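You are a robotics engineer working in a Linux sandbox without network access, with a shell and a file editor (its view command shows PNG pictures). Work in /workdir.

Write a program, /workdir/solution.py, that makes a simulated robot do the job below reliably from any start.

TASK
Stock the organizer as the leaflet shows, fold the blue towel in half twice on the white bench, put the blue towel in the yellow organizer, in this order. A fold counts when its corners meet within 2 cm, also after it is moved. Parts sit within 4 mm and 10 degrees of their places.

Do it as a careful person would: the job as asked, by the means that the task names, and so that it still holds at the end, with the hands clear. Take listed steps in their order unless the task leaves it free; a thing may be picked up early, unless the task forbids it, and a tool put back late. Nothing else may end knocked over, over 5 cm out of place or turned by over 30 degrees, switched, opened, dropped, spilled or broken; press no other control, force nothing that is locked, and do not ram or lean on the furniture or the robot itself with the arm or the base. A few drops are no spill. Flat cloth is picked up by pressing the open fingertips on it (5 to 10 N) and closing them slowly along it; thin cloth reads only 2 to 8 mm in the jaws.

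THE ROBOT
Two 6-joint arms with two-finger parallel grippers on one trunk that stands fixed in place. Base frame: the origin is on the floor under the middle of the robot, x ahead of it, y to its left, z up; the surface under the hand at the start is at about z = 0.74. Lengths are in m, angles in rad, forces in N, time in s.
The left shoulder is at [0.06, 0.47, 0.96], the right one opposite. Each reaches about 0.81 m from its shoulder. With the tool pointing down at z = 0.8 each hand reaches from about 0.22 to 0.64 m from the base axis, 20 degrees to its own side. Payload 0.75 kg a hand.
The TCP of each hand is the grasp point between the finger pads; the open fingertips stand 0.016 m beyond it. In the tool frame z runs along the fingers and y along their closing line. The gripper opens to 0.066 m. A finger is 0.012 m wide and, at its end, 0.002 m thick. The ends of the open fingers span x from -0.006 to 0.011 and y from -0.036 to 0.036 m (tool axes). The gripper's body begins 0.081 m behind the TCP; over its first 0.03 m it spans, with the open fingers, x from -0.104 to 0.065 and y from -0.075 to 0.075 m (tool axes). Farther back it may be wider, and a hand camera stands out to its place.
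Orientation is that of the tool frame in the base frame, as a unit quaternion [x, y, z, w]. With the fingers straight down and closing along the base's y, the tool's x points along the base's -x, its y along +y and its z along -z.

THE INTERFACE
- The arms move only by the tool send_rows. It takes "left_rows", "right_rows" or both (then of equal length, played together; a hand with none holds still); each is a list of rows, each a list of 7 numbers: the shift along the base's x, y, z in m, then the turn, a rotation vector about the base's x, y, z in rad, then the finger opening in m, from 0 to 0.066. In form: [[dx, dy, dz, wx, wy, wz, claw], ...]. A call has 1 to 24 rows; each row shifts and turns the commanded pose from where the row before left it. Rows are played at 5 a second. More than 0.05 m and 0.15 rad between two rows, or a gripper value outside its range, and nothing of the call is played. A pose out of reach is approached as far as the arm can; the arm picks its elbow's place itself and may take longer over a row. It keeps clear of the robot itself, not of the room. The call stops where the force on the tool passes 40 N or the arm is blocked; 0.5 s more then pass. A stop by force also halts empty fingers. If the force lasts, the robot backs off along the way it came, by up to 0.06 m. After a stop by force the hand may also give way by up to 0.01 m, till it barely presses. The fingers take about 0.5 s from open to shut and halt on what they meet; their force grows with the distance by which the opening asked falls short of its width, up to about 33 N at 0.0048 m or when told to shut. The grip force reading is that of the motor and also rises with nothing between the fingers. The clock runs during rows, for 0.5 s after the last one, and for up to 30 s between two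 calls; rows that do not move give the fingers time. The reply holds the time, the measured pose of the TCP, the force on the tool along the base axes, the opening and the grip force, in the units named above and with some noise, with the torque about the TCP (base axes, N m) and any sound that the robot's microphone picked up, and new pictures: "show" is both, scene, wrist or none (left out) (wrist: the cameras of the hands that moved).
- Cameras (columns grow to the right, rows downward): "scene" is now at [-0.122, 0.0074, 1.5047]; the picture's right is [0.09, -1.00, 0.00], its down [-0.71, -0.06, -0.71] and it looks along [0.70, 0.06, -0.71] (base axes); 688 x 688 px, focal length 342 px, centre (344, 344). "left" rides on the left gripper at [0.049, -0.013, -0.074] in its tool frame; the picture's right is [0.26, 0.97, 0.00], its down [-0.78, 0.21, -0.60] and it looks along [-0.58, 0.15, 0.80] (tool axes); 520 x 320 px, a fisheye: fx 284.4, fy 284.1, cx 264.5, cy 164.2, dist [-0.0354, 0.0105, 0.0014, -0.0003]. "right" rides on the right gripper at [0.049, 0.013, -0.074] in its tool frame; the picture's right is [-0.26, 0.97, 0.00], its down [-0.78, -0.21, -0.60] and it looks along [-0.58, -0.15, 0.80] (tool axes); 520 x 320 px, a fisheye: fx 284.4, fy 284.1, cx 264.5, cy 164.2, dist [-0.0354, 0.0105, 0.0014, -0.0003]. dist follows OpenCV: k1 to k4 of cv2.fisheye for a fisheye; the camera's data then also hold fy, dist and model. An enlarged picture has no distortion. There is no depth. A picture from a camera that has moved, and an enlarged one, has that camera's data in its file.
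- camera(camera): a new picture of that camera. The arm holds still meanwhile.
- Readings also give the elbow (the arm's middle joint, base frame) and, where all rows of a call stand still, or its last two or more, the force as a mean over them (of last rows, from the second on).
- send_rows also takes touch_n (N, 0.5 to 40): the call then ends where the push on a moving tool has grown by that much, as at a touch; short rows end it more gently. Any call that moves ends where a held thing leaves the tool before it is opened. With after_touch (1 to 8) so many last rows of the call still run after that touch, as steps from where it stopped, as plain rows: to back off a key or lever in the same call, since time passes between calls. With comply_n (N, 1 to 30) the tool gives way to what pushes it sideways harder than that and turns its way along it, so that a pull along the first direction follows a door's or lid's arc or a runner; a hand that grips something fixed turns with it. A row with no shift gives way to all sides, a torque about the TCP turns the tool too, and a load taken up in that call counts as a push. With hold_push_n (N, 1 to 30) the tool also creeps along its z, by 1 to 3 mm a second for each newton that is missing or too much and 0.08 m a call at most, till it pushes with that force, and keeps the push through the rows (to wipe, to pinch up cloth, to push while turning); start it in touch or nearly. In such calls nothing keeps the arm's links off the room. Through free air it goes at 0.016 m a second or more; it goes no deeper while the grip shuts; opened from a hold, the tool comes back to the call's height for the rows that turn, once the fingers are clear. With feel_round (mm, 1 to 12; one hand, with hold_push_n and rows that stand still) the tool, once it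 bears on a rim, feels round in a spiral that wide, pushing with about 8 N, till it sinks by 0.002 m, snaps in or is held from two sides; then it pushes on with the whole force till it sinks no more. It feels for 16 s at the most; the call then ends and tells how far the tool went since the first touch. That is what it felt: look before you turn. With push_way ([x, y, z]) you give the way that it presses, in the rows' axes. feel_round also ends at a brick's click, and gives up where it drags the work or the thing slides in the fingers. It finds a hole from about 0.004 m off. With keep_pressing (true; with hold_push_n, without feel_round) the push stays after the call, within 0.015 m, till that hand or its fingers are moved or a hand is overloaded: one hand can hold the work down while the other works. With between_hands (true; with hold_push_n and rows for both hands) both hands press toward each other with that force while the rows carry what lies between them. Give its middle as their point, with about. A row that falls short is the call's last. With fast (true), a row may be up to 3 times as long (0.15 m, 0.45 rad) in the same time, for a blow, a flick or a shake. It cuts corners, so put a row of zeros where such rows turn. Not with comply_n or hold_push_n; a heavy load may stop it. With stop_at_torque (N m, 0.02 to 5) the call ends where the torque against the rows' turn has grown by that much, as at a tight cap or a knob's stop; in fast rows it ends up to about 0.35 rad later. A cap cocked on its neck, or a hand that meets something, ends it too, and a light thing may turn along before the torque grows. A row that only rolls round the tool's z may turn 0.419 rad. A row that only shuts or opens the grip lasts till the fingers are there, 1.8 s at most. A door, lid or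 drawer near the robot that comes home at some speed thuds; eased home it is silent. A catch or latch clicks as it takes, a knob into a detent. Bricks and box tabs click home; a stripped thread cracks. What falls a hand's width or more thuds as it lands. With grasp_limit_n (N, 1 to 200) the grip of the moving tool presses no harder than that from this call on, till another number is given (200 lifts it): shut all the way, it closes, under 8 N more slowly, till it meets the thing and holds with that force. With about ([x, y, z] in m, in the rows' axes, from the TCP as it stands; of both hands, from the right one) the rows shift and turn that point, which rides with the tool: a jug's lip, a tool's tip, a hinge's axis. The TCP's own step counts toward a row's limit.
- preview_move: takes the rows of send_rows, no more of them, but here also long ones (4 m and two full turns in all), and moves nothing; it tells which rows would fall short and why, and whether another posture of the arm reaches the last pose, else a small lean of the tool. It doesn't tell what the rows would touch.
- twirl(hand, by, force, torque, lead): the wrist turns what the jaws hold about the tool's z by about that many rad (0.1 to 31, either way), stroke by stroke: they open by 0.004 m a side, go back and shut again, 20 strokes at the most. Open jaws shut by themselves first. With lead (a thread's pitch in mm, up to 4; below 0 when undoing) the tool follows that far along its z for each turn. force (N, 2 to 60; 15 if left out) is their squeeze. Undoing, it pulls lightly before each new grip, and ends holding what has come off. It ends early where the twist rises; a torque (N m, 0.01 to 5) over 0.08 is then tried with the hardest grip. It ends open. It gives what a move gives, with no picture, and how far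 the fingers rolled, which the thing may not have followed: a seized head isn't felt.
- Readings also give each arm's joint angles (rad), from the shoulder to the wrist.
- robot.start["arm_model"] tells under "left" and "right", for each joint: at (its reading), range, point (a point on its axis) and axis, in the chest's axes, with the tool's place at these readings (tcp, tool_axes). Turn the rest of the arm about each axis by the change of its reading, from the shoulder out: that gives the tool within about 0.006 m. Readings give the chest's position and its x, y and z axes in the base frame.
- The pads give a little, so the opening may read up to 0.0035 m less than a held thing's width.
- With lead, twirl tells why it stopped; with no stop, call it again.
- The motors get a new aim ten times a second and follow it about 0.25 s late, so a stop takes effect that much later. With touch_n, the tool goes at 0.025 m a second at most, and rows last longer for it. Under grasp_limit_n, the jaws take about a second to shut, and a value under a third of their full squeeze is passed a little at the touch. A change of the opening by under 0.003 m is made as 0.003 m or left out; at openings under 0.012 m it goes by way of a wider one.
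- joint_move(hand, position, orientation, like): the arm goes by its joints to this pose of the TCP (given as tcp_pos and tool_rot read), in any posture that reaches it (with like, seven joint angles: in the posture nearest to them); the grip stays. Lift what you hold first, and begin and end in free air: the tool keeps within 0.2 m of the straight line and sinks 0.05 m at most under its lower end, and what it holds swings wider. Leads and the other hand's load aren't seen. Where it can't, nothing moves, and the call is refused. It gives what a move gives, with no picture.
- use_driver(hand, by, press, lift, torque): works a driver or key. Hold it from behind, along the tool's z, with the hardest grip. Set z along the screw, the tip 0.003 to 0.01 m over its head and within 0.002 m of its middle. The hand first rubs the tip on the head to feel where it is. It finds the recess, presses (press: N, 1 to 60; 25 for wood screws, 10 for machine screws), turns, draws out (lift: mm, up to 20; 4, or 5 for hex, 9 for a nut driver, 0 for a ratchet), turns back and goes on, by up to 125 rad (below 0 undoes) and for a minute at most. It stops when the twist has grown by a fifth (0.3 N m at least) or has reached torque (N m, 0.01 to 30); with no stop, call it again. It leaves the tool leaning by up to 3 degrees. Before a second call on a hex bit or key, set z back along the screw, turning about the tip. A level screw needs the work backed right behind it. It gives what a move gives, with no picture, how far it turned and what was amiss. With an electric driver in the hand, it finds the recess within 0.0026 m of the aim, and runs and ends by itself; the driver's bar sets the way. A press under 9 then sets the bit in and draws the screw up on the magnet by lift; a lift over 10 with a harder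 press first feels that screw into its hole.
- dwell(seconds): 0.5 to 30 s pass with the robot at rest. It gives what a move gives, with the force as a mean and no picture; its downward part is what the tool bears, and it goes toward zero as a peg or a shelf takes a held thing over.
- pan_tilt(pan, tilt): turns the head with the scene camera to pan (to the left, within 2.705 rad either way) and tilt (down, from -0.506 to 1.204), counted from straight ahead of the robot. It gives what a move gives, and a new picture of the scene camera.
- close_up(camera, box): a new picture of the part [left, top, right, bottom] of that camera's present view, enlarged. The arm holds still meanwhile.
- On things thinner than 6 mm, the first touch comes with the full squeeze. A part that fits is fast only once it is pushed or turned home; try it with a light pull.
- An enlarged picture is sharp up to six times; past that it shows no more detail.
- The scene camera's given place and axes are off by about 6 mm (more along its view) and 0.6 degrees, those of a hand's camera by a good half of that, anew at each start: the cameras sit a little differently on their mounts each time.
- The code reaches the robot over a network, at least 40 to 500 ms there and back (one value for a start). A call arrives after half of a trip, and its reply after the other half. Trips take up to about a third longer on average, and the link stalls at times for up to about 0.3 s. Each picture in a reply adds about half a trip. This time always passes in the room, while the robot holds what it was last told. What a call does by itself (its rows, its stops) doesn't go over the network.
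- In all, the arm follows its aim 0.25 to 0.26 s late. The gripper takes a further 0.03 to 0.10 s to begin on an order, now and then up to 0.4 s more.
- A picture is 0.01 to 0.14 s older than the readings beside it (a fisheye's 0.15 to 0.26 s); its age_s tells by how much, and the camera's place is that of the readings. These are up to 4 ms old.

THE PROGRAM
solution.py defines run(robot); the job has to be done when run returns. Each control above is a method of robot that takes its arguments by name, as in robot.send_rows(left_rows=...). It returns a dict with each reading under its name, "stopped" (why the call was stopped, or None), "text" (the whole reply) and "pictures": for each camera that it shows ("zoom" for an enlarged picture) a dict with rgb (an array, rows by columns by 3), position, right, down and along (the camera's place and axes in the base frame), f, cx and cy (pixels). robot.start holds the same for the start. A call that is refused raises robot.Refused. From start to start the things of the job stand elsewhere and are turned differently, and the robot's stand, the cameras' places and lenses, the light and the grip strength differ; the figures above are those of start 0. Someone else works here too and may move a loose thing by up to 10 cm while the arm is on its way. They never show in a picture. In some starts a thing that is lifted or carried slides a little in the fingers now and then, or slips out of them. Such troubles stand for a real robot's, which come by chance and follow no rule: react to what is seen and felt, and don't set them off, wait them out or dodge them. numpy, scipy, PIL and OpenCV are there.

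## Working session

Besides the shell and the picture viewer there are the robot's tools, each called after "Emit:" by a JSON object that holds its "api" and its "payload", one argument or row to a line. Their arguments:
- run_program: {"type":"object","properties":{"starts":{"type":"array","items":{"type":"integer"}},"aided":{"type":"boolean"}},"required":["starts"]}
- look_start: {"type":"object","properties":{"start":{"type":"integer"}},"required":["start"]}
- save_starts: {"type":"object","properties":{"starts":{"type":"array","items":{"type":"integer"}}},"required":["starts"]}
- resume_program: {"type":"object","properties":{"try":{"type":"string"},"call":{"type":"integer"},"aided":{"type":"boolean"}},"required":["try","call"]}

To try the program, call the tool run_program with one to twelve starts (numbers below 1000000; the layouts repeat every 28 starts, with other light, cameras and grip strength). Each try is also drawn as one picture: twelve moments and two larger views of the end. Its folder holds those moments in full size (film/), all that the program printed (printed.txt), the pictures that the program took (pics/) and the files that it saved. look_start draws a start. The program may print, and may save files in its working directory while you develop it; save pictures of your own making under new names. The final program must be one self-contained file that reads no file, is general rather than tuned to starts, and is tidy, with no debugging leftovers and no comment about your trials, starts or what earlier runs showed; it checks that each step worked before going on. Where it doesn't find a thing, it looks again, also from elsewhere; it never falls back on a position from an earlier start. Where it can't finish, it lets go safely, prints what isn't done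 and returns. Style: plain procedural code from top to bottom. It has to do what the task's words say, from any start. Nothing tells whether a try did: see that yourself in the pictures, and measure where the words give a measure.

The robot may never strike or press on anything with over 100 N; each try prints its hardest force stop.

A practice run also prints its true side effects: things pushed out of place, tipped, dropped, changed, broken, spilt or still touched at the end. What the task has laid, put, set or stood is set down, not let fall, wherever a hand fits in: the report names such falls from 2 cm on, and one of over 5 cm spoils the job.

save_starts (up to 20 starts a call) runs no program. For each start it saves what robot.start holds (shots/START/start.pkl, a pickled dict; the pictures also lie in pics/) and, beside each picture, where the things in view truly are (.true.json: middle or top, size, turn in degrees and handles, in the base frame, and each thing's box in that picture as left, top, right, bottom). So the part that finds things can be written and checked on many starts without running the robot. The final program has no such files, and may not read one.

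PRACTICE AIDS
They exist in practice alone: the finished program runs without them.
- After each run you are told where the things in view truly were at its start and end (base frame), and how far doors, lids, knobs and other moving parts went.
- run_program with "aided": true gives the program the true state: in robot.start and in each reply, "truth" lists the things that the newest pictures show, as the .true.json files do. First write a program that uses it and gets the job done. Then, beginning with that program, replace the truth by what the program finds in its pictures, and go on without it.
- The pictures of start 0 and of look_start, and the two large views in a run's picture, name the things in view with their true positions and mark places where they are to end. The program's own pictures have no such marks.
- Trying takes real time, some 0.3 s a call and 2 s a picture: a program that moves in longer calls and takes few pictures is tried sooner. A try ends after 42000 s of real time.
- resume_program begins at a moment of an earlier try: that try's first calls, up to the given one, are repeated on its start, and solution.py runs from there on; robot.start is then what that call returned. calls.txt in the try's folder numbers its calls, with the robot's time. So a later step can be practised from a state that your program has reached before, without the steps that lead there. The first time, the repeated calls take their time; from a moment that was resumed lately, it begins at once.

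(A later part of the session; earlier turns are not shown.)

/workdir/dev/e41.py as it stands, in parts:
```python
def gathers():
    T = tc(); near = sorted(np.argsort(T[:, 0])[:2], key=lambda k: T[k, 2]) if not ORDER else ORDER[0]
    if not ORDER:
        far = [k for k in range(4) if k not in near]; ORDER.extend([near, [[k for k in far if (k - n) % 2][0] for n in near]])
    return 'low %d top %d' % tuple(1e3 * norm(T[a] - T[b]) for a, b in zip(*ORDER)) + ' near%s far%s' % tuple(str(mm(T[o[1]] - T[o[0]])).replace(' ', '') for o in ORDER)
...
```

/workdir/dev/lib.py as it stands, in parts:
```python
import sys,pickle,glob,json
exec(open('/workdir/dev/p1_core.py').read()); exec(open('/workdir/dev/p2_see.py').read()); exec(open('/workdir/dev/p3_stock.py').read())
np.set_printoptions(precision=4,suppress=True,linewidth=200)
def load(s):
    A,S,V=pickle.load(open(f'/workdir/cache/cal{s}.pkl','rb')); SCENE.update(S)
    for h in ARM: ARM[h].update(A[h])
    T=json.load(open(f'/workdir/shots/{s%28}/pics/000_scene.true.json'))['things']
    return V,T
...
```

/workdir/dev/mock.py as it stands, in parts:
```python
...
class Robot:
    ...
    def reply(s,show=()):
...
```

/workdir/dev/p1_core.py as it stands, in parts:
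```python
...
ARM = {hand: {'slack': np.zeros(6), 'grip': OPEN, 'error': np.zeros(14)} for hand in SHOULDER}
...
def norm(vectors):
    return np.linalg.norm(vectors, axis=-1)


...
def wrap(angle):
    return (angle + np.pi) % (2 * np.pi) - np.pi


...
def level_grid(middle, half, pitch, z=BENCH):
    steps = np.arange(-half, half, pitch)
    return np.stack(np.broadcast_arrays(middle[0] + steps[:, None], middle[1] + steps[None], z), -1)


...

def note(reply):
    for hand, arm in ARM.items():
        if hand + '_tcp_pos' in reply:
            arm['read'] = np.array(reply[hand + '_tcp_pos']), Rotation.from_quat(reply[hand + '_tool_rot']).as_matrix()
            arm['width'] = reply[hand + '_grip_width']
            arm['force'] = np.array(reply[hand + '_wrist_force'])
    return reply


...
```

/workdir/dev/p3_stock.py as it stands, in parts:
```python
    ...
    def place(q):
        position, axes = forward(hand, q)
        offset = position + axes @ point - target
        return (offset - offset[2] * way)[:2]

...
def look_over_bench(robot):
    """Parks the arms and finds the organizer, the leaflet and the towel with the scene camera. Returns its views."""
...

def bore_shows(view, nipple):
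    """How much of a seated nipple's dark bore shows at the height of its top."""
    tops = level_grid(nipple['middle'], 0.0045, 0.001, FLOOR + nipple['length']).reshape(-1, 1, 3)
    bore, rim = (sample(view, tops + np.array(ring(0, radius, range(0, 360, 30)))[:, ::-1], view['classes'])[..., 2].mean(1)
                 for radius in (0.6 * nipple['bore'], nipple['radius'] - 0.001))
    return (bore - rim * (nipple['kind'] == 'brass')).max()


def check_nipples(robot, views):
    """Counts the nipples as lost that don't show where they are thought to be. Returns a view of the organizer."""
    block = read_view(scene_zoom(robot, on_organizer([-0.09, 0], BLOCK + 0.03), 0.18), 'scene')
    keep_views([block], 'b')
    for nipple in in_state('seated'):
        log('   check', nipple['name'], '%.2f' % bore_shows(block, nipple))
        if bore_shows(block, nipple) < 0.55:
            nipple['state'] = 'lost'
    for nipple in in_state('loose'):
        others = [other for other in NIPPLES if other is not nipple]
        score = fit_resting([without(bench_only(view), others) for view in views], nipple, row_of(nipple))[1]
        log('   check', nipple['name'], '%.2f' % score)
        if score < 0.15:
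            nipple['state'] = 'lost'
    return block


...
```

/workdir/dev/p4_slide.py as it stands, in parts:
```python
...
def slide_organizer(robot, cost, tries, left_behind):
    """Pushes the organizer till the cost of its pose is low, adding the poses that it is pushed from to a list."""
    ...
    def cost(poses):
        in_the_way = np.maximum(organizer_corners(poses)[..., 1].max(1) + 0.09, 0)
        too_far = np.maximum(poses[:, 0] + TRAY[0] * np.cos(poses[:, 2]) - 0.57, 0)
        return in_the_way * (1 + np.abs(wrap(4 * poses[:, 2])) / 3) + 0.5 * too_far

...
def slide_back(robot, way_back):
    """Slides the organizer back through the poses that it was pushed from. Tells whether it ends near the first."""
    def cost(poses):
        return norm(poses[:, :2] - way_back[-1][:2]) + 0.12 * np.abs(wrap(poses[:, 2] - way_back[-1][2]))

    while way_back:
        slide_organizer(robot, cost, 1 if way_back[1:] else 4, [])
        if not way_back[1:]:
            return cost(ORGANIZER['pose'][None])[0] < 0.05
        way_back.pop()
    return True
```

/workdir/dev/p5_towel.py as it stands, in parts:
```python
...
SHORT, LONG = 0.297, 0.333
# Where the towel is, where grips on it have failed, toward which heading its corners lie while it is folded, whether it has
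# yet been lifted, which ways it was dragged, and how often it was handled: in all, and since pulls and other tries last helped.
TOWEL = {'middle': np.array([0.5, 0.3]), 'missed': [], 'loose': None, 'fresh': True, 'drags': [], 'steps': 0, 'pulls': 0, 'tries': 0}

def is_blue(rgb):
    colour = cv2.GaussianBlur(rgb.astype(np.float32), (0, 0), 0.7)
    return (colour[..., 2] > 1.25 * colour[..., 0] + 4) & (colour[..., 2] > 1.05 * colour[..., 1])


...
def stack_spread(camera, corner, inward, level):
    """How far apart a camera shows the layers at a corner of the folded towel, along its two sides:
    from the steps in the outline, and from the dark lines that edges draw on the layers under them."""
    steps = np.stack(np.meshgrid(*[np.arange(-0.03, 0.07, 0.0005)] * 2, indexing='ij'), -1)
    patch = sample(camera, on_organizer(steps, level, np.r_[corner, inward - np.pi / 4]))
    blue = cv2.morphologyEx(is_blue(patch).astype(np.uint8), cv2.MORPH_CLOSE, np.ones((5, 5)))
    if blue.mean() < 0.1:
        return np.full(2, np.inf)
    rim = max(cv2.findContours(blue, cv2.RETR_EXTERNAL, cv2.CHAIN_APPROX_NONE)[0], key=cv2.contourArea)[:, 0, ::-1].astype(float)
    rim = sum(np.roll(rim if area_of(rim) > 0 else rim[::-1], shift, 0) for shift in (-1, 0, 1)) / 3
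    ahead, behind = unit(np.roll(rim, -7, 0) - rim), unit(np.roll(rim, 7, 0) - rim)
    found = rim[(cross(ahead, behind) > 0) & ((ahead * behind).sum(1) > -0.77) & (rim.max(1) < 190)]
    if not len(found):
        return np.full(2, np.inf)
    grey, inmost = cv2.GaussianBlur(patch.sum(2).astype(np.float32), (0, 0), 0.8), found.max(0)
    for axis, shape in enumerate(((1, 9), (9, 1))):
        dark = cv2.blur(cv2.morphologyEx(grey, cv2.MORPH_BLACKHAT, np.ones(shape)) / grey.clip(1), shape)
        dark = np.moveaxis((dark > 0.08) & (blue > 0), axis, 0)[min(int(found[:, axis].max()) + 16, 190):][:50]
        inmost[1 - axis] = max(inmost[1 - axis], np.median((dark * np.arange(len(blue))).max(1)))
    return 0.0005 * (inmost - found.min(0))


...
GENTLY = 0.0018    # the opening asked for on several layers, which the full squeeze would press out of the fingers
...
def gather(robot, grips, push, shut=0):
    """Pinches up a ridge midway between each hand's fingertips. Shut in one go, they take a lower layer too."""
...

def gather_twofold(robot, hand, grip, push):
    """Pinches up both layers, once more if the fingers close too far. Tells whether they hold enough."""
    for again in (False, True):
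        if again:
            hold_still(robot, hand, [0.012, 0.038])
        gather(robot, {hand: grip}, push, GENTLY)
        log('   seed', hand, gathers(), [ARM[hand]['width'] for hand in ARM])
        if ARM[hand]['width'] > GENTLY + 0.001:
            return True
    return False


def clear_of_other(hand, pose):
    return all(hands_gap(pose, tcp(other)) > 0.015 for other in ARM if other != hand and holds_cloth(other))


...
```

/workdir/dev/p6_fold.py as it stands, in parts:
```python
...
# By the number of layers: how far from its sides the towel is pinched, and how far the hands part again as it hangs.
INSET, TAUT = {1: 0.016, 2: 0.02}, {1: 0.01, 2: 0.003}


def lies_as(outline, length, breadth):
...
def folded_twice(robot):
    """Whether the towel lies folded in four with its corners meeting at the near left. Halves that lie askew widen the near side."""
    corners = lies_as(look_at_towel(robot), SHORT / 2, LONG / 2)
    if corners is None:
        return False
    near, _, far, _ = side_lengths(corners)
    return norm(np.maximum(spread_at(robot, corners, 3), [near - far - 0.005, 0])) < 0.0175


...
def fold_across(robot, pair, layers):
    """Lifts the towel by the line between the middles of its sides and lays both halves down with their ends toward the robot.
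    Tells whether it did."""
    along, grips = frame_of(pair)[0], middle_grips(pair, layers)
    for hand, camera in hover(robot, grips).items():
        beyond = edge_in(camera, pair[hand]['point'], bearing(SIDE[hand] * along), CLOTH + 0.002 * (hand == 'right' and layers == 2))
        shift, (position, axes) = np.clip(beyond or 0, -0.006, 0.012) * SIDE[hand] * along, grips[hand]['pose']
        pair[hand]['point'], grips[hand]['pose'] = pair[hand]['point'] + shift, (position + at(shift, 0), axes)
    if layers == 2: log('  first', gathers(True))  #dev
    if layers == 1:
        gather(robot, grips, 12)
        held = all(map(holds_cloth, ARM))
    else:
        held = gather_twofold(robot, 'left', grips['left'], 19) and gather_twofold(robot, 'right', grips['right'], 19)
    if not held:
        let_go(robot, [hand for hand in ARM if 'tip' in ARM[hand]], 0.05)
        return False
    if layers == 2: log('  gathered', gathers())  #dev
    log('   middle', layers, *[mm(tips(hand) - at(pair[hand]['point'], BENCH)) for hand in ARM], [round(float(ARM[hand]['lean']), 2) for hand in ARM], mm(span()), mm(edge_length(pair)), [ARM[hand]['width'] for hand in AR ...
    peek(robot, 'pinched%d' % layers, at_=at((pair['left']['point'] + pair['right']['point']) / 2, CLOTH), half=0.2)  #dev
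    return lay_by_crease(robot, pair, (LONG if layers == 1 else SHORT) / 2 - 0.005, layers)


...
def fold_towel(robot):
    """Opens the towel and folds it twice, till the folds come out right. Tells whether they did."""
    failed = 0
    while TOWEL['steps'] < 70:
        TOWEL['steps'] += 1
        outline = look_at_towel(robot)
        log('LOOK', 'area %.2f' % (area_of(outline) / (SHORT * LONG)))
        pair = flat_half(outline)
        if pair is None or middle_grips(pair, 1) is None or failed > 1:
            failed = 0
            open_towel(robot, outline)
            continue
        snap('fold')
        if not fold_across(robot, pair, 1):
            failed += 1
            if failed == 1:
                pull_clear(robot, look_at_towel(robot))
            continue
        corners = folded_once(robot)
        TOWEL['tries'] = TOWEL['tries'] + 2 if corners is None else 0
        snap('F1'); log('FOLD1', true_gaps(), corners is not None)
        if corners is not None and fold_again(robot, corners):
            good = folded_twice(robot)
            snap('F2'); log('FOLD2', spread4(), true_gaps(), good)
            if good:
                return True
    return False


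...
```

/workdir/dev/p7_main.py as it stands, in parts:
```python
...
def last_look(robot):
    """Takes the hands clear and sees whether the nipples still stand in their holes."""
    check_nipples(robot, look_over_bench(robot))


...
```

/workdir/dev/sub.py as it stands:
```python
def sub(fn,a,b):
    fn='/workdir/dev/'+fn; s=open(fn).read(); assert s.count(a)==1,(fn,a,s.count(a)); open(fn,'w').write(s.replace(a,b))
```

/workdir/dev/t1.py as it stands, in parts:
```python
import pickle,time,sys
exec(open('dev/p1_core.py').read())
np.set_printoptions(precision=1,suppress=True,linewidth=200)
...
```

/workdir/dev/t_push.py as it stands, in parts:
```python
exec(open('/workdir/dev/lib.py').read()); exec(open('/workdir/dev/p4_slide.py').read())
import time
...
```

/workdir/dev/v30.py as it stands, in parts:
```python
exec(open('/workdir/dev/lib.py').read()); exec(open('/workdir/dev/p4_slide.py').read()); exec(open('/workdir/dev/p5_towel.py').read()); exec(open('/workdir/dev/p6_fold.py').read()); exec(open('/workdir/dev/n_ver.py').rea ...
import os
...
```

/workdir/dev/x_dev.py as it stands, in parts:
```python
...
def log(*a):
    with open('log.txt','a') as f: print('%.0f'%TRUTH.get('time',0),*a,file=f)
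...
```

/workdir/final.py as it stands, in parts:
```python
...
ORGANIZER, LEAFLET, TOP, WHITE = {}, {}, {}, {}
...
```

```bash
cd /workdir/dev; cp p5_towel.py old_p5_125.py; cp p6_fold.py old_p6_125.py; sed -n 1,40p p1_core.py; cat p0_head.py; cat > /tmp/ed.py <<'E'
from sub import sub
f='p5_towel.py'
sub(f,"""    blue = cv2.morphologyEx(is_blue(patch).astype(np.uint8), cv2.MORPH_CLOSE, np.ones((5, 5)))
""","""    balanced = patch * (WHITE['scene'].mean() / WHITE['scene']) ** 0.8
    blue = cv2.morphologyEx(is_blue(balanced).astype(np.uint8), cv2.MORPH_CLOSE, np.ones((5, 5)))
""")
s=open(f).read(); a=s.index('def gather_twofold'); b=s.index('def clear_of_other')
s=s[:a]+'''def gather_twofold(robot, hand, grip):
    """Pinches up both layers. Tells whether the fingers hold enough for that."""
    gather(robot, {hand: grip}, 19, GENTLY)
    log('   seed', hand, gathers(), [ARM[hand]['width'] for hand in ARM])
    return ARM[hand]['width'] > GENTLY + 0.001


'''+s[b:]
open(f,'w').write(s)
sub(f,"""# yet been lifted, which ways it was dragged, and how often it was handled: in all, and since pulls and other tries last helped.
""","""# yet been lifted, which ways it was dragged, and how many pulls and other tries have been made since one last helped.
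""")
sub(f," 'steps': 0,","")
f='p6_fold.py'
sub(f,"""gather_twofold(robot, 'left', grips['left'], 19) and gather_twofold(robot, 'right', grips['right'], 19)""","""all(gather_twofold(robot, hand, grips[hand]) for hand in ('left', 'right'))""")
sub(f,"""    while TOWEL['steps'] < 70:
        TOWEL['steps'] += 1
""","""    while CLOCK['time'] < PATIENCE:
""")
sub(f,"""INSET, TAUT = {1: 0.016, 2: 0.02}, {1: 0.01, 2: 0.003}
""","""INSET, TAUT = {1: 0.016, 2: 0.02}, {1: 0.01, 2: 0.003}
PATIENCE = 8000    # the time after which the folding is not begun anew
""")
sub(f,"SHORT / 2, LONG / 2)\n    if corners is None:\n        return False","SHORT / 2, LONG / 2 - 0.0025)\n    if corners is None:\n        return False")
sub('p1_core.py',"def note(reply):\n","def note(reply):\n    CLOCK['time'] = reply.get('time', CLOCK['time'])\n")
f='p3_stock.py'
sub(f,'''def bore_shows(view, nipple):
    """How much of a seated nipple's dark bore shows at the height of its top."""
    tops = level_grid(nipple['middle'], 0.0045,''','''def bore_shows(view, nipple, within):
    """How much of a seated nipple's dark bore shows at the height of its top, within so far of its place."""
    tops = level_grid(nipple['middle'], within,''')
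sub(f,"def check_nipples(robot, views):","def check_nipples(robot, views, within=0.0045):")
sub(f,"'%.2f' % bore_shows(block, nipple))","'%.2f' % bore_shows(block, nipple, within))")
sub(f,"if bore_shows(block, nipple) <","if bore_shows(block, nipple, within) <")
sub('p7_main.py',"check_nipples(robot, look_over_bench(robot))","check_nipples(robot, look_over_bench(robot), 0.008)")
sub('p4_slide.py',"""    while way_back:
        slide_organizer(robot, cost, 1 if way_back[1:] else 4, [])
        if not way_back[1:]:
            return cost(ORGANIZER['pose'][None])[0] < 0.05
""","""    while way_back:
        slide_organizer(robot, cost, 1 if way_back[1:] else 4, [])
        if not way_back[1:]:
            off = ORGANIZER['pose'] - way_back[0]
            return norm(off[:2]) < 0.048 and abs(wrap(off[2])) < 0.5
""")
E
PYTHONPATH=. python3 /tmp/ed.py; grep -n "bore_shows" *.py | grep -v "^old\|^sol"
```

```text
import cv2
import numpy as np
from scipy.optimize import least_squares
from scipy.spatial import cKDTree
from scipy.spatial.transform import Rotation

# ---------------------------------------------------------------- the robot and the bench

BENCH = 0.74
SHOULDER = {'left': np.array([0.06, 0.47, 0.96]), 'right': np.array([0.06, -0.47, 0.96])}
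SIDE = {'left': 1, 'right': -1}
UPPER_ARM, BEND, FOREARM, HAND = np.hypot(0.0595, 0.3), np.arctan2(0.0595, 0.3), 0.3, 0.1998
REACH = 0.59                 # the farthest that the wrist is sent from the shoulder
TIP = 0.016                  # the fingertips beyond the TCP
OPEN = 0.066
DOWN = np.diag([-1.0, 1.0, -1.0])
UP = np.array([0.0, 0.0, 1.0])

# What is known of each arm (readings, friction state, calibration) and of the scene camera.
ARM = {hand: {'slack': np.zeros(6), 'grip': OPEN, 'error': np.zeros(14)} for hand in SHOULDER}
SCENE = {'error': np.zeros(6)}


class GiveUp(Exception):
    """A step can't be finished."""


# ---------------------------------------------------------------- geometry

def rot(vector):
    return Rotation.from_rotvec(vector).as_matrix()


def rot_y(angle):
    return rot(np.multiply.outer(angle, [0, 1, 0]).reshape(-1, 3)).reshape(np.shape(angle) + (3, 3))


def rot_z(angle):
    return rot(np.multiply.outer(angle, [0, 0, 1]).reshape(-1, 3)).reshape(np.shape(angle) + (3, 3))

"""Stocks the organizer with the pipe nipples, folds the blue towel in half twice and puts it in the organizer's tray.

The arms and the cameras are first calibrated against each other on the bench's scratches. The nipples are then taken one by
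one and lowered into their holes under the hands' cameras. For the towel the organizer is slid aside, and back at the end.
The towel is spread by two corners; for each fold both hands pinch it on its middle line, lift it and lay it down again.
Each fold is measured in the pictures, and the towel is spread anew if its corners don't meet.
"""
p3_stock.py:270:def bore_shows(view, nipple, within):
p3_stock.py:283:        log('   check', nipple['name'], '%.2f' % bore_shows(block, nipple, within))
p3_stock.py:284:        if bore_shows(block, nipple, within) < 0.55:
```

```bash
cd /workdir/dev; cat > /tmp/ed.py <<'E'
from sub import sub
sub('p1_core.py',"""SCENE = {'error': np.zeros(6)}
""","""SCENE = {'error': np.zeros(6)}
CLOCK = {'time': 0.0}
""")
E
PYTHONPATH=. python3 /tmp/ed.py; cd ..; python3 -c "
import pickle; s=pickle.load(open('shots/0/start.pkl','rb')); print(list(s), type(s['time']))"; dev/b.sh t27.py; E=0.245 S=0 W=0.004 python3 dev/mock.py 0 | tail -3; python3 dev/strip.py; cat dev/strip.py; grep -n -E "#dev|log\(|snap\(|peek\(|dump\(|TRUTH|truth|pickle|open\(|print\(" final.py; awk 'length>150' final.py; cat dev/mock.py | head -70
```

```text
['stopped', 'text', 'time', 'left_tcp_pos', 'left_tool_rot', 'left_wrist_force', 'left_moment', 'left_grip_width', 'left_gripper_force', 'left_joint angles', 'left_elbow', 'right_tcp_pos', 'right_tool_rot', 'right_wrist_force', 'right_moment', 'right_grip_width', 'right_gripper_force', 'right_joint angles', 'right_elbow', 'chest position', 'chest axes', 'head pan, tilt', 'pictures', 'arm_model'] <class 'float'>
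mock ok: calls 297 sim s 511 pics 39
unused: []
2834 lines; 17 over 140
"""Writes /workdir/final.py: the p-files without the dev statements."""
import ast, glob, re, builtins, sys
src = ''.join(open(f).read() for f in sorted(glob.glob('/workdir/dev/p[0-8]_*.py')))
lines = [l for l in src.split('\n') if not l.rstrip().endswith('#dev')]
DEV = ('log', 'snap', 'peek', 'dump', 'keep', 'keep_views', 'log_truth', 'learn_offset', 'wide', 'tell')
tree = ast.parse('\n'.join(lines)); drop = set()
isdev = lambda s: isinstance(s, ast.Expr) and isinstance(s.value, ast.Call) and getattr(s.value.func, 'id', '') in DEV
for node in ast.walk(tree):
    for field in ('body', 'orelse', 'finalbody'):
        body = getattr(node, field, None)
        if not isinstance(body, list): continue
        if body and all(isdev(s) for s in body): print('EMPTY BODY at', lines[body[0].lineno - 1])
        for s in body:
            if isdev(s):
                span = set(range(s.lineno, s.end_lineno + 1))
                if any(not isdev(o) and o.lineno in span for o in body) or getattr(node, 'lineno', 0) in span: print('MIXED', lines[s.lineno - 1])
                drop |= span
out = '\n'.join(l for k, l in enumerate(lines, 1) if k not in drop).rstrip() + '\n'
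out = re.sub(r'\n{4,}', '\n\n\n', out)
open('/workdir/final.py', 'w').write(out)
tree = ast.parse(out)
top = set()
for s in tree.body:
    if isinstance(s, (ast.FunctionDef, ast.ClassDef)):
        if s.name in top: print('TWICE', s.name)
        top.add(s.name)
    elif isinstance(s, (ast.Import, ast.ImportFrom)): top |= {(a.asname or a.name).split('.')[0] for a in s.names}
    elif isinstance(s, ast.Assign): top |= {n.id for t in s.targets for n in ast.walk(t) if isinstance(n, ast.Name)}
used = {n.id for n in ast.walk(tree) if isinstance(n, ast.Name) and isinstance(n.ctx, ast.Load)}
print('unused:', sorted(top - used - {'run'}))
for f in tree.body:
    if isinstance(f, ast.FunctionDef):
        stored = {n.id for n in ast.walk(f) if isinstance(n, ast.Name) and not isinstance(n.ctx, ast.Load)}
        args = {a.arg for n in ast.walk(f) if isinstance(n, ast.arguments) for a in n.args + n.kwonlyargs + [x for x in (n.vararg, n.kwarg) if x]}
        inner = {n.name for n in ast.walk(f) if isinstance(n, (ast.FunctionDef, ast.ExceptHandler)) and n.name}
        loads = {n.id for n in ast.walk(f) if isinstance(n, ast.Name) and isinstance(n.ctx, ast.Load)}
        bad = loads - stored - args - inner - top - set(dir(builtins))
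        if bad: print('UNDEFINED in', f.name, bad)
        idle = (stored | args) - loads - {'_'}
        if idle: print('idle in', f.name, idle)
print(out.count('\n'), 'lines;', sum(len(l) > 140 for l in out.split('\n')), 'over 140')
330:    contrast = np.log((grey + 0.5) / (cv2.medianBlur(np.clip(grey, 0, 255).astype(np.uint8), 17) + 1.0))
2116:    return after - before, lengths + arm * np.log(np.cos(before / 2) ** 2 / np.cos(after / 2) ** 2)
2810:            print(f'Trouble in {step.__name__}: {trouble}')
2834:    print('Not done: ' + '; '.join(undone) + '.' if undone else 'Done.')
NUDGES = 0.001 * np.array([(0, 0), (0, 0), (-1.3, 0), (0, 1.3), (0, -1.3), (1.3, 0), (0, 0), (-1.5, 1.5), (-1.5, -1.5), (1.5, 1.5), (1.5, -1.5), (-2.6, 0)])
                - 0.01 * max(effort('right', pose) for pose in right) - 0.002 * (abs(yaw_of('left', left[0])) + abs(yaw_of('right', right[0]) - 1)), a, b)
# mock.py start : dry-runs solution.py with a kinematic robot and stored pictures (catches python errors / row limits)
import sys,os,pickle,json,runpy,copy,glob,numpy as np,cv2
from scipy.spatial.transform import Rotation as Rot
s=int(sys.argv[1]); S=pickle.load(open(f'/workdir/shots/{s}/start.pkl','rb'))
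S['truth']=json.load(open(f'/workdir/shots/{s}/pics/000_scene.true.json'))['things']+[{'name':'yellow organizer','top':[0.5,0,0.744],'yaw':-90}]
class Refused(Exception): pass
class Robot:
    Refused=Refused
    def __init__(s):
        s.start=S; s.t=0; s.n=0; s.pics=0
        s.P={h:[np.array(S[h+'_tcp_pos']),Rot.from_quat(S[h+'_tool_rot']),0.066] for h in('left','right')}
    def reply(s,show=()):
        s.n+=1
        if s.n>3000: raise SystemExit('too many calls')
        r={k:v for k,v in S.items() if k!='pictures'}; r.update(time=s.t,stopped=None,text='',pictures={})
        for h,(p,R,g) in s.P.items(): r.update({h+'_tcp_pos':list(p),h+'_tool_rot':list(R.as_quat()),h+'_grip_width':max(g,float(os.environ.get('W',0.002)))})
        for c in show:
            P=dict(S['pictures'][c]); s.pics+=1
            if c!='scene':
                M=s.P[c][1]*Rot.from_quat(S[c+'_tool_rot']).inv()
                P['position']=s.P[c][0]+M.apply(np.array(P['position'])-S[c+'_tcp_pos'])
                for k in('right','down','along'): P[k]=M.apply(np.array(P[k]))
            r['pictures'][c]=P
        return r
    def send_rows(s,left_rows=None,right_rows=None,show=None,fast=False,**kw):
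        bad=set(kw)-{'touch_n','hold_push_n','feel_round','grasp_limit_n','comply_n','push_way','after_touch','about','keep_pressing'}; assert not bad,bad
        json.dumps([left_rows,right_rows,kw]); hs=[]
        for h,rows in(('left',left_rows),('right',right_rows)):
            if rows is None: continue
            assert 1<=len(rows)<=24; hs.append(h); k=3 if fast else 1
            for r in rows:
                assert np.linalg.norm(r[:3])<=0.05*k and np.linalg.norm(r[3:6])<=0.15*k and 0<=r[6]<=0.066,r
                s.P[h]=[s.P[h][0]+r[:3],Rot.from_rotvec(r[3:6])*s.P[h][1],r[6]]
            n=len(rows)
        s.t+=0.2*n+0.8
        return s.reply({None:[],'none':[],'wrist':hs,'scene':['scene'],'both':hs+['scene']}[show])
    def pan_tilt(s,pan,tilt): return s.reply(['scene'])
    def camera(s,camera): return s.reply([camera])
    def preview_move(s,**k): return {"text":"ok"}
    def dwell(s,seconds): s.t+=seconds; return s.reply()
    def close_up(s,camera,box):
        P=s.reply([camera])['pictures'][camera]; l,t,r,b=box; assert r>l>=0 and b>t>=0,box
        N=688 if camera=='scene' else 520; k=N/max(r-l,b-t)
        P['rgb']=cv2.resize(P['rgb'][t:b,l:r],None,fx=k,fy=k,interpolation=cv2.INTER_CUBIC); P.update(f=P['f']*k,cx=(P['cx']-l)*k,cy=(P['cy']-t)*k); P.pop('dist',None); P.pop('fy',None)
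        return {'pictures':{'zoom':P},'stopped':None,'text':'','truth':S['truth']}
d=f'/tmp/mock/999_start{s}'; os.system(f'rm -rf {d}; mkdir -p {d}'); os.chdir(d)
R=Robot(); runpy.run_path('/workdir/solution.py')['run'](R); print('mock ok: calls',R.n,'sim s',round(R.t),'pics',R.pics)
```

```bash
cd /workdir; sed -n '/^# -* .*stock/,/^# -* .*slid/p' final.py | head -5; grep -n "^# ---" final.py; sed -n '/^def search_nipples/,/^def stand_aside/p' final.py
```

```text
# ---------------------------------------------------------------- stocking the organizer

# Where to aim from a hole's middle, away from the shoulder and to the side, as long as the nipple lands on the rim.
NUDGES = 0.001 * np.array([(0, 0), (0, 0), (-1.3, 0), (0, 1.3), (0, -1.3), (1.3, 0), (0, 0), (-1.5, 1.5), (-1.5, -1.5), (1.5, 1.5), (1.5, -1.5), (-2.6, 0)])

14:# ---------------------------------------------------------------- the robot and the bench
36:# ---------------------------------------------------------------- geometry
99:# ---------------------------------------------------------------- the arm's model
155:# ---------------------------------------------------------------- cameras
253:# ---------------------------------------------------------------- moving
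317:# ---------------------------------------------------------------- calibration on the bench's scratches
480:# ---------------------------------------------------------------- the things on the bench
538:# ---------------------------------------------------------------- reading pictures
620:# ---------------------------------------------------------------- finding the bench, the organizer and the leaflet
733:# ---------------------------------------------------------------- finding nipples
894:# ---------------------------------------------------------------- keeping the gripper clear of things
1030:# ---------------------------------------------------------------- planning how to move a nipple
1130:# ---------------------------------------------------------------- keeping track of the things
1243:# ---------------------------------------------------------------- stocking the organizer
1449:# ---------------------------------------------------------------- making room on the bench
1582:# ---------------------------------------------------------------- seeing the towel
1749:# ---------------------------------------------------------------- handling cloth
2094:# ---------------------------------------------------------------- pulling the towel open
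2185:# ---------------------------------------------------------------- spreading the towel
2482:# ---------------------------------------------------------------- folding the towel
2668:# ---------------------------------------------------------------- putting the towel away
2757:# ---------------------------------------------------------------- the job
def search_nipples(robot, hand_views):
    """Looks for the lost nipples, on the bare bench first, from the head and then from the hands."""
    views = look_over_bench(robot)
    views = [bench_only(view) for view in views + [check_nipples(robot, views)] + hand_views]
    known = [np.vstack([at(corner, z) for corner in organizer_corners() for z in (BENCH, WALL + 0.004)])]
    if TOP['towel'].any():
        known.append(np.vstack([MAP[TOP['towel']] + [0, y, z] for y, z in ((0.012, 0), (-0.012, 0), (0, 0.03))]))
    for hand, poses in ((None, []), ('right', [pair[1] for pair in SURVEY[::2]]), ('left', [pair[0] for pair in SURVEY[6:]])):
        if in_state('lost'):
            for pose in poses:
                travel(robot, hand, (np.add(pose[:3], [-0.02, 0, 0.02]), tool(*pose[3:])), height_map(), grip=OPEN)
                views.append(bench_only(hand_look(robot, hand)))
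            if hand:
                park(robot, hand)
            find_nipples([blanked(view, known) for view in views], ['standing', 'lying'])
            find_nipples(views, ['standing', 'lying'])
    for nipple in in_state('loose'):
        if norm(nipple['middle'] - seat_of(nipple)) < 0.007 and nipple['axis'][2] > 0.7:
            nipple.update(state='seated', middle=seat_of(nipple))


def foot_of(nipple, held):
    """The lower end of a held nipple, whose middle and axis are given in the tool's axes."""
    return held[0] - nipple['length'] / 2 * held[1]


def fit_held(view, pose, nipple, held):
    """How the nipple sits in the fingers now: it may have slid along or across itself, or swung between the pads."""
    def sitting(rows):
        middles = held[0] - PADS + rows[:, :3] @ [np.cross([0, 1, 0], held[1]), [0, 1, 0], held[1]]
        return PADS + np.einsum('nij,nj->ni', rot_y(rows[:, 3]), middles), rot_y(rows[:, 3]) @ held[1]

    def score(rows):
        middles, axes = sitting(rows)
        middles, axes = pose[0] + middles @ pose[1].T, axes @ pose[1].T
        end_on = ramp(nipple_axes(view['pos'], middles, axes)[1][:, 0], 0.94, 0.98)    # then one rim passes for all its edges
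        return (0.5 * nipple_scores([view], nipple, middles, axes) + 2 * nipple_edges(view, nipple, middles, axes)
                - 0.02 * np.log1p(np.abs(rows / steps)).sum(1) - (0.1 + 0.3 * end_on) * ramp(np.abs(rows[:, 3]), 0.06, 0.3))

    steps = np.array([0.001, 0.0005, 0.001, 0.01])
    rows = np.array(np.meshgrid(np.arange(-6, 7, 2), 0, np.arange(-12, 13, 2), np.arange(-60, 61, 4))).reshape(4, -1).T * steps
    starts = [np.zeros(4), *rows[np.argsort(-score(rows))[:4]]]
    row = max((climb(score, start, steps, 3) for start in starts), key=lambda fit: fit[1])[0]
    return tuple(part[0] for part in sitting(row[None]))


def upright_at(nipple, held, axes, foot):
    """The tool's pose, near these axes, that has the held nipple upright with its foot there."""
    axis = axes @ held[1]
    axes = rot(unit(np.cross(axis, UP)) * np.arccos(min(axis[2], 1))) @ axes
    return foot - axes @ foot_of(nipple, held), axes


def look_at_held(robot, hand, nipple, held):
    """Returns the hand's view without the nipples, and how the held one sits in the fingers."""
    view, (position, axes) = hand_look(robot, hand), tcp(hand)
    held = fit_held(view, (position, axes), nipple, held)
    nipple.update(middle=position + axes @ held[0], axis=axes @ held[1])
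    return without(view, NIPPLES), held


# ---------------------------------------------------------------- stocking the organizer

# Where to aim from a hole's middle, away from the shoulder and to the side, as long as the nipple lands on the rim.
NUDGES = 0.001 * np.array([(0, 0), (0, 0), (-1.3, 0), (0, 1.3), (0, -1.3), (1.3, 0), (0, 0), (-1.5, 1.5), (-1.5, -1.5), (1.5, 1.5), (1.5, -1.5), (-2.6, 0)])


def holding(hand, nipple):
    return abs(ARM[hand]['width'] + 0.001 - 2 * nipple['radius']) < 0.003


def take(robot, nipple, plan, hand_views):
    """Looks at the nipple from close by and grips it. Returns its middle and axis in the tool's axes, or None."""
    hand, (position, axes), opening = plan['hand'], plan['pick'], opening_for(nipple)
    outline = nipple_outline(nipple, nipple['middle'], nipple['axis'], 0.003)
    hover = look_pose(hand, (position - 0.045 * axes[:, 2], axes), nipple, outline, np.full(len(outline), 1 / len(outline)), OPEN)
    travel(robot, hand, hover, height_map(), grip=OPEN)
    hand_views.append(hand_look(robot, hand))
    row, score = fit_closely(without(hand_views[-1], [other for other in NIPPLES if other is not nipple]), nipple)
    if score < 1.05:
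        nipple['not_at'].append(nipple['middle'][:2])
        nipple['state'] = 'lost'
        return None
    turn = rot_z((row - row_of(nipple))[2:].sum())
    offset, axes = turn @ (position - nipple['middle']), turn @ axes
    rest_at(nipple, row)
    position = nipple['middle'] + offset
    hand_views.clear()
    hold_still(robot, hand, [opening])
    if travel(robot, hand, (position + 0.022 * UP, axes), height_map(nipple)):
        aim(robot, hand, PADS, position + axes @ PADS, 0.0012)
        move(robot, hand, position, axes, 0.012)
        aim(robot, hand, PADS, position + axes @ PADS, 0.0012)
        hold_still(robot, hand, [0, 0])
    if not holding(hand, nipple):
        let_go_of(robot, hand, nipple, 'lost')
        return None
    plan['pick'] = position, axes = tcp(hand)
    nipple['state'] = 'held'
    middle, axis = (nipple['middle'] - position) @ axes * [1, 0, 1], unit(nipple['axis'] @ axes * [1, 0, 1])
    return middle, axis * np.copysign(1, axis @ plan['put'][1][2])


def let_go_of(robot, hand, nipple, state):
    hold_still(robot, hand, [opening_for(nipple)])
    lift(robot, hand, 0.04, 0.02)
    nipple['state'] = state


def stand(robot, hand, nipple, held, axes, spot):
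    """Stands the held nipple on the bench or in the tray."""
    foot = at(spot, ground(spot))
    travel(robot, hand, upright_at(nipple, held, axes, foot + 0.02 * UP), height_map(), nipple_outline(nipple, *held))
    if not holding(hand, nipple):
        return let_go_of(robot, hand, nipple, 'lost')
    held = look_at_held(robot, hand, nipple, held)[1]
    move(robot, hand, *upright_at(nipple, held, axes, foot + 0.007 * UP), 0.008)
    lift(robot, hand, foot[2] - 0.002 - point_of(hand, foot_of(nipple, held))[2], 0.004)
    rest_at(nipple, point_of(hand, foot_of(nipple, held))[:2])
    let_go_of(robot, hand, nipple, 'loose')


def lay(robot, hand, nipple, held, pose):
    """Lays the held nipple down, with the tool in this pose."""
    travel(robot, hand, (pose[0] + 0.02 * UP, pose[1]), height_map(), nipple_outline(nipple, *held))
    move(robot, hand, *pose, 0.006)
    rest_at(nipple, np.r_[point_of(hand, held[0])[:2], bearing(tcp(hand)[1] @ held[1])])
    let_go_of(robot, hand, nipple, 'loose' if holding(hand, nipple) else 'lost')


def rake(robot, nipple):
    """Rolls a nipple that lies out of the hands' reach toward the robot with the fingertips. Tells whether there was room."""
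    TOP['heights'] = widened(height_map(nipple), 0.006)
    middle, opening = at(nipple['middle'], ground(nipple['middle']) + 0.006), min(nipple['length'] - 0.016, 0.05)
    for hand in ARM if nipple['axis'][2] < 0.7 else ():
        way = np.cross(UP, nipple['axis'])
        way *= np.copysign(1, way @ (middle - SHOULDER[hand]))
        pose, stroke = level_tips(hand, middle + 0.045 * way, bearing(way), 0.3, 0.95), np.outer(np.arange(0, 0.085, 0.008), -way)
        swept = nipple_outline(nipple, nipple['middle'], nipple['axis']) + 0.75 * stroke[:, None]
        if (pose is not None and sunk(TOP['heights'], gripper_points(opening), pose[0] + stroke, pose[1]).max() < 0
                and height_at(TOP['heights'], swept).max() < middle[2]):
            if travel(robot, hand, pose, height_map(), grip=opening):
                follow(robot, {hand: [(position, pose[1]) for position in pose[0] + stroke]})
            lift(robot, hand, 0.04, 0.02)
            return True
    return False


def sinks_in(robot, hand, foot, target):
    """Lowers the foot of a held nipple through a target in a hole's mouth, but no further than makes a light push on the rim.
    Tells whether it went in."""
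    def height():
        return point_of(hand, foot)[2] - target[2]

    for _ in range(3):
        if height() > 0.008:
            lower(robot, hand, foot, height() - 0.006)
    arm = target - SHOULDER[hand]
    aim(robot, hand, foot, target, 0.0004, UP - at(arm, 0) * arm[2] / (arm[:2] @ arm[:2]))
    if norm((point_of(hand, foot) - target)[:2]) > 0.008:
        return False
    lag, sent, give = 0, 0, np.interp(norm(tcp(hand)[0] - HAND * tcp(hand)[1][:, 2] - SHOULDER[hand]), [0.45, 0.58], [0.0055, 0.009])
    start = height()
    while lag < give and height() > -0.0055:
        before, step = height(), 0.0035 + 0.5 * max(height(), 0)
        lower(robot, hand, foot, step)
        sent += step
        lag += (step - before + height()) * (1 if abs(height()) < 0.003 else 0.5)
    if height() > -0.0055:
        lower(robot, hand, foot, start - height() - sent - 0.004)
        return False
    return True


def measure_hole(robot, hand, nipple, held, axes):
    """Brings the held nipple over its hole, by way of a pose from which that shows. Returns what fit_block does."""
    ways = heading(np.linspace(0, 2 * np.pi, 16, endpoint=False)).T
    empty = [other for other in NIPPLES if other['state'] != 'seated']
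    rims = on_organizer(np.vstack([other['place'] + 1.2 * other['hole'] * ways for other in empty]), BLOCK + 0.001)
    worth = np.repeat([0.065 if other is nipple else 0.03 for other in empty], len(ways))
    over = upright_at(nipple, held, axes, on_organizer(nipple['place'], BLOCK + 0.018))
    aside = look_pose(hand, over, nipple, rims, worth, ARM[hand]['width'], nipple_outline(nipple, *held))
    views = []
    for pose in [aside, over][int(norm(aside[0] - over[0]) < 0.001):]:
        if holding(hand, nipple) and norm(tcp(hand)[0] - pose[0]) > 0.01:
            travel(robot, hand, pose, height_map(), nipple_outline(nipple, *held))
        if not holding(hand, nipple):
            return None, held
        view, held = look_at_held(robot, hand, nipple, held)
        views.append(view)
    return fit_block(views, nipple), held


def seat(robot, hand, nipple, held, axes):
    """Lowers the held nipple into its hole. Returns how it sits in the fingers if it is still held."""
    mouth = None
    for attempt, nudge in enumerate(NUDGES):
        if attempt % 3 == 0:
            measured, held = measure_hole(robot, hand, nipple, held, axes)
        else:
            view, held = look_at_held(robot, hand, nipple, held)
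            measured = fit_block([view], nipple)
        if not holding(hand, nipple):
            return let_go_of(robot, hand, nipple, 'lost')
        if measured is not None:
            mouth = measured[0]
            place_organizer(measured[1])
        elif attempt % 3 == 0:
            break
        foot = foot_of(nipple, held)
        move(robot, hand, *upright_at(nipple, held, axes, mouth + 0.011 * UP), 0.006)
        if sinks_in(robot, hand, foot, mouth + rot_z(bearing(mouth - SHOULDER[hand]))[:, :2] @ nudge):
            lift(robot, hand, mouth[2] - BLOCK + FLOOR + 0.003 - point_of(hand, foot)[2], 0.005)
            held = look_at_held(robot, hand, nipple, held)[1]
            if point_of(hand, foot_of(nipple, held))[2] < mouth[2] - 0.008:
                nipple.update(middle=seat_of(nipple), axis=UP)
                return let_go_of(robot, hand, nipple, 'seated')
        lift(robot, hand, mouth[2] + 0.018 - point_of(hand, foot_of(nipple, held))[2], 0.008)
    return held


def move_nipple(robot, nipple, plan, hand_views):
    hand, origin = plan['hand'], nipple['middle']
    park(robot, 'left' if hand == 'right' else 'right')
    hand_views.clear()
    held = take(robot, nipple, plan, hand_views)
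    if held is None:
        return
    if plan['then'] == 'lying':
        lay(robot, hand, nipple, held, plan['put'])
    elif plan['then'] == 'standing':
        stand(robot, hand, nipple, held, plan['put'][1], plan['spot'])
    else:
        held = seat(robot, hand, nipple, held, plan['put'][1])
        if held is not None:
            nipple['failed'].append(plan['grip'])
            stand(robot, hand, nipple, held, plan['pick'][1], origin)
            look_over_bench(robot)


def stock_organizer(robot, hand_views):
    """Puts the nipples into their holes. Those that aren't found or can't be gripped are tried again after the others."""
    views = look_over_bench(robot)
    find_nipples(views + hand_views, ['standing'])
    for _ in range(4):
        missing = 0
        for _ in range(50):
            if len(in_state('lost')) > missing:
                search_nipples(robot, hand_views)
                missing = len(in_state('lost'))
            if not in_state('loose'):
                break
            nipple, plan = next_move()
            nipple['moves'] += 1
            if plan is not None and nipple['moves'] <= 10:
                move_nipple(robot, nipple, plan, hand_views)
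                continue
            if nipple['moves'] > 10 or not rake(robot, nipple):
                nipple['not_at'].append(nipple['middle'][:2])
            nipple['state'] = 'lost'
        check_nipples(robot, look_over_bench(robot))
        if len(in_state('seated')) == len(NIPPLES):
            return
        for nipple in NIPPLES:
            nipple.update(not_at=[], moves=0)


# ---------------------------------------------------------------- making room on the bench

ASIDE = {'left': (np.array([0.3, 0.6, 0.93]), tool(0.3)), 'right': (np.array([0.27, -0.47, 0.97]), tool(0.3))}
EASY_REACH = 0.56            # a more stretched arm reads its own friction as a high force
SPIN = 0.028                 # pushed this far (m) beside its centre of mass, the organizer turns by 1 rad per m


def cross(a, b):
    return a[..., 0] * b[..., 1] - a[..., 1] * b[..., 0]


def low_tip(axes):
    """The lowest point of the fingertips, in the tool's axes."""
    return np.stack(np.broadcast_arrays(0.002 + 0.006 * np.clip(-axes[..., 2, 0] / 0.1, -1, 1), 0, TIP), -1)


def strain(hand, positions, axes):
    return np.maximum(norm(positions - HAND * axes[..., 2] - SHOULDER[hand]) - EASY_REACH, 0)


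def part_arms(robot):
    """Frees arms that stand in each other's way: the left hand draws back to its side, and the higher hand rises."""
    higher = max(ARM, key=lambda hand: tcp(hand)[0][2])
    for hand, shift in (('left', [0, 0.07, 0]), (higher, 0.05 * UP)):
        move(robot, hand, tcp(hand)[0] + shift, tcp(hand)[1])


def stand_aside(robot):
```

```bash
cd /workdir; python3 dev/strip.py; wc final.py; ls; ls runs 2>/dev/null | tail -5; nproc; free -g
```

```text
unused: []
2834 lines; 17 over 140
  2834  18154 144462 final.py
__pycache__
cache
dev
final.py
pics
runs
shots
sol_121.py
solution.py
start0
view
125_start25
125_start27
125_start5
125_start6
126_start5
2
               total        used        free      shared  buff/cache   available
Mem:               3           0           2           0           0           3
Swap:              0           0           0
```

```bash
cd /workdir; cat > solution.py <<'EOF'
def run(robot):
    print("probe", robot.start["time"])
EOF
```

```text
(no output)
```

Emit:
{"api": "run_program", "payload": {
  "starts": [5],
  "aided": true
}}

```text
start 5: the program ran to its end; ended at 0 s after 0 calls; force stops 0; side effects: none; picture: runs/127_start5/film.png
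truly, at the start (base frame, m): yellow organizer middle [0.485, 0.12, 0.755], turned -87.0 degrees; brass pipe nipple middle [0.593, -0.073, 0.759], turned 70.0 degrees; brass pipe nipple middle [0.359, -0.244, 0.765], turned 86.0 degrees; brass pipe nipple middle [0.37, -0.148, 0.772], turned -150.0 degrees; brass pipe nipple middle [0.32, -0.045, 0.778], turned 89.0 degrees; brass pipe nipple middle [0.415, -0.241, 0.784], turned -114.0 degrees; brass pipe nipple middle [0.539, -0.17, 0.791], turned -79.0 degrees; black pipe nipple middle [0.427, -0.128, 0.759], turned 21.0 degrees; black pipe nipple middle [0.339, -0.385, 0.765], turned 126.0 degrees; black pipe nipple middle [0.516, -0.239, 0.772], turned 152.0 degrees; black pipe nipple middle [0.311, -0.286, 0.778], turned 128.0 degrees; black pipe nipple middle [0.385, -0.325, 0.784], turned -179.0 degrees; black pipe nipple middle [0.324, -0.094, 0.791], turned 130.0 degrees; blue towel middle [0.5, 0.449, 0.759], its own corners [[0.463, 0.455, 0.741], [0.405, 0.389, 0.772], [0.457, 0.411, 0.767], [0.614, 0.537, 0.741]], 29% lying open; white bench top [0.595, 0.215, 0.74], turned -90.0 degrees; yellow organizer top [0.54, 0.123, 0.744], turned -87.0 degrees
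truly, at the end (base frame, m): yellow organizer middle [0.485, 0.12, 0.755], turned -87.0 degrees; brass pipe nipple middle [0.593, -0.073, 0.759], turned 70.0 degrees; brass pipe nipple middle [0.359, -0.244, 0.765], turned 86.0 degrees; brass pipe nipple middle [0.37, -0.148, 0.772], turned -150.0 degrees; brass pipe nipple middle [0.32, -0.045, 0.778], turned 89.0 degrees; brass pipe nipple middle [0.415, -0.241, 0.784], turned -114.0 degrees; brass pipe nipple middle [0.539, -0.17, 0.791], turned -79.0 degrees; black pipe nipple middle [0.427, -0.128, 0.759], turned 21.0 degrees; black pipe nipple middle [0.339, -0.385, 0.765], turned 126.0 degrees; black pipe nipple middle [0.516, -0.239, 0.772], turned 152.0 degrees; black pipe nipple middle [0.311, -0.286, 0.778], turned 128.0 degrees; black pipe nipple middle [0.385, -0.325, 0.784], turned -179.0 degrees; black pipe nipple middle [0.324, -0.094, 0.791], turned 130.0 degrees; blue towel middle [0.5, 0.449, 0.759], its own corners [[0.463, 0.455, 0.741], [0.405, 0.389, 0.772], [0.457, 0.411, 0.767], [0.614, 0.537, 0.741]], 29% lying open; white bench top [0.595, 0.215, 0.74], turned -90.0 degrees; yellow organizer top [0.54, 0.123, 0.744], turned -87.0 degrees
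probe 0.0
```

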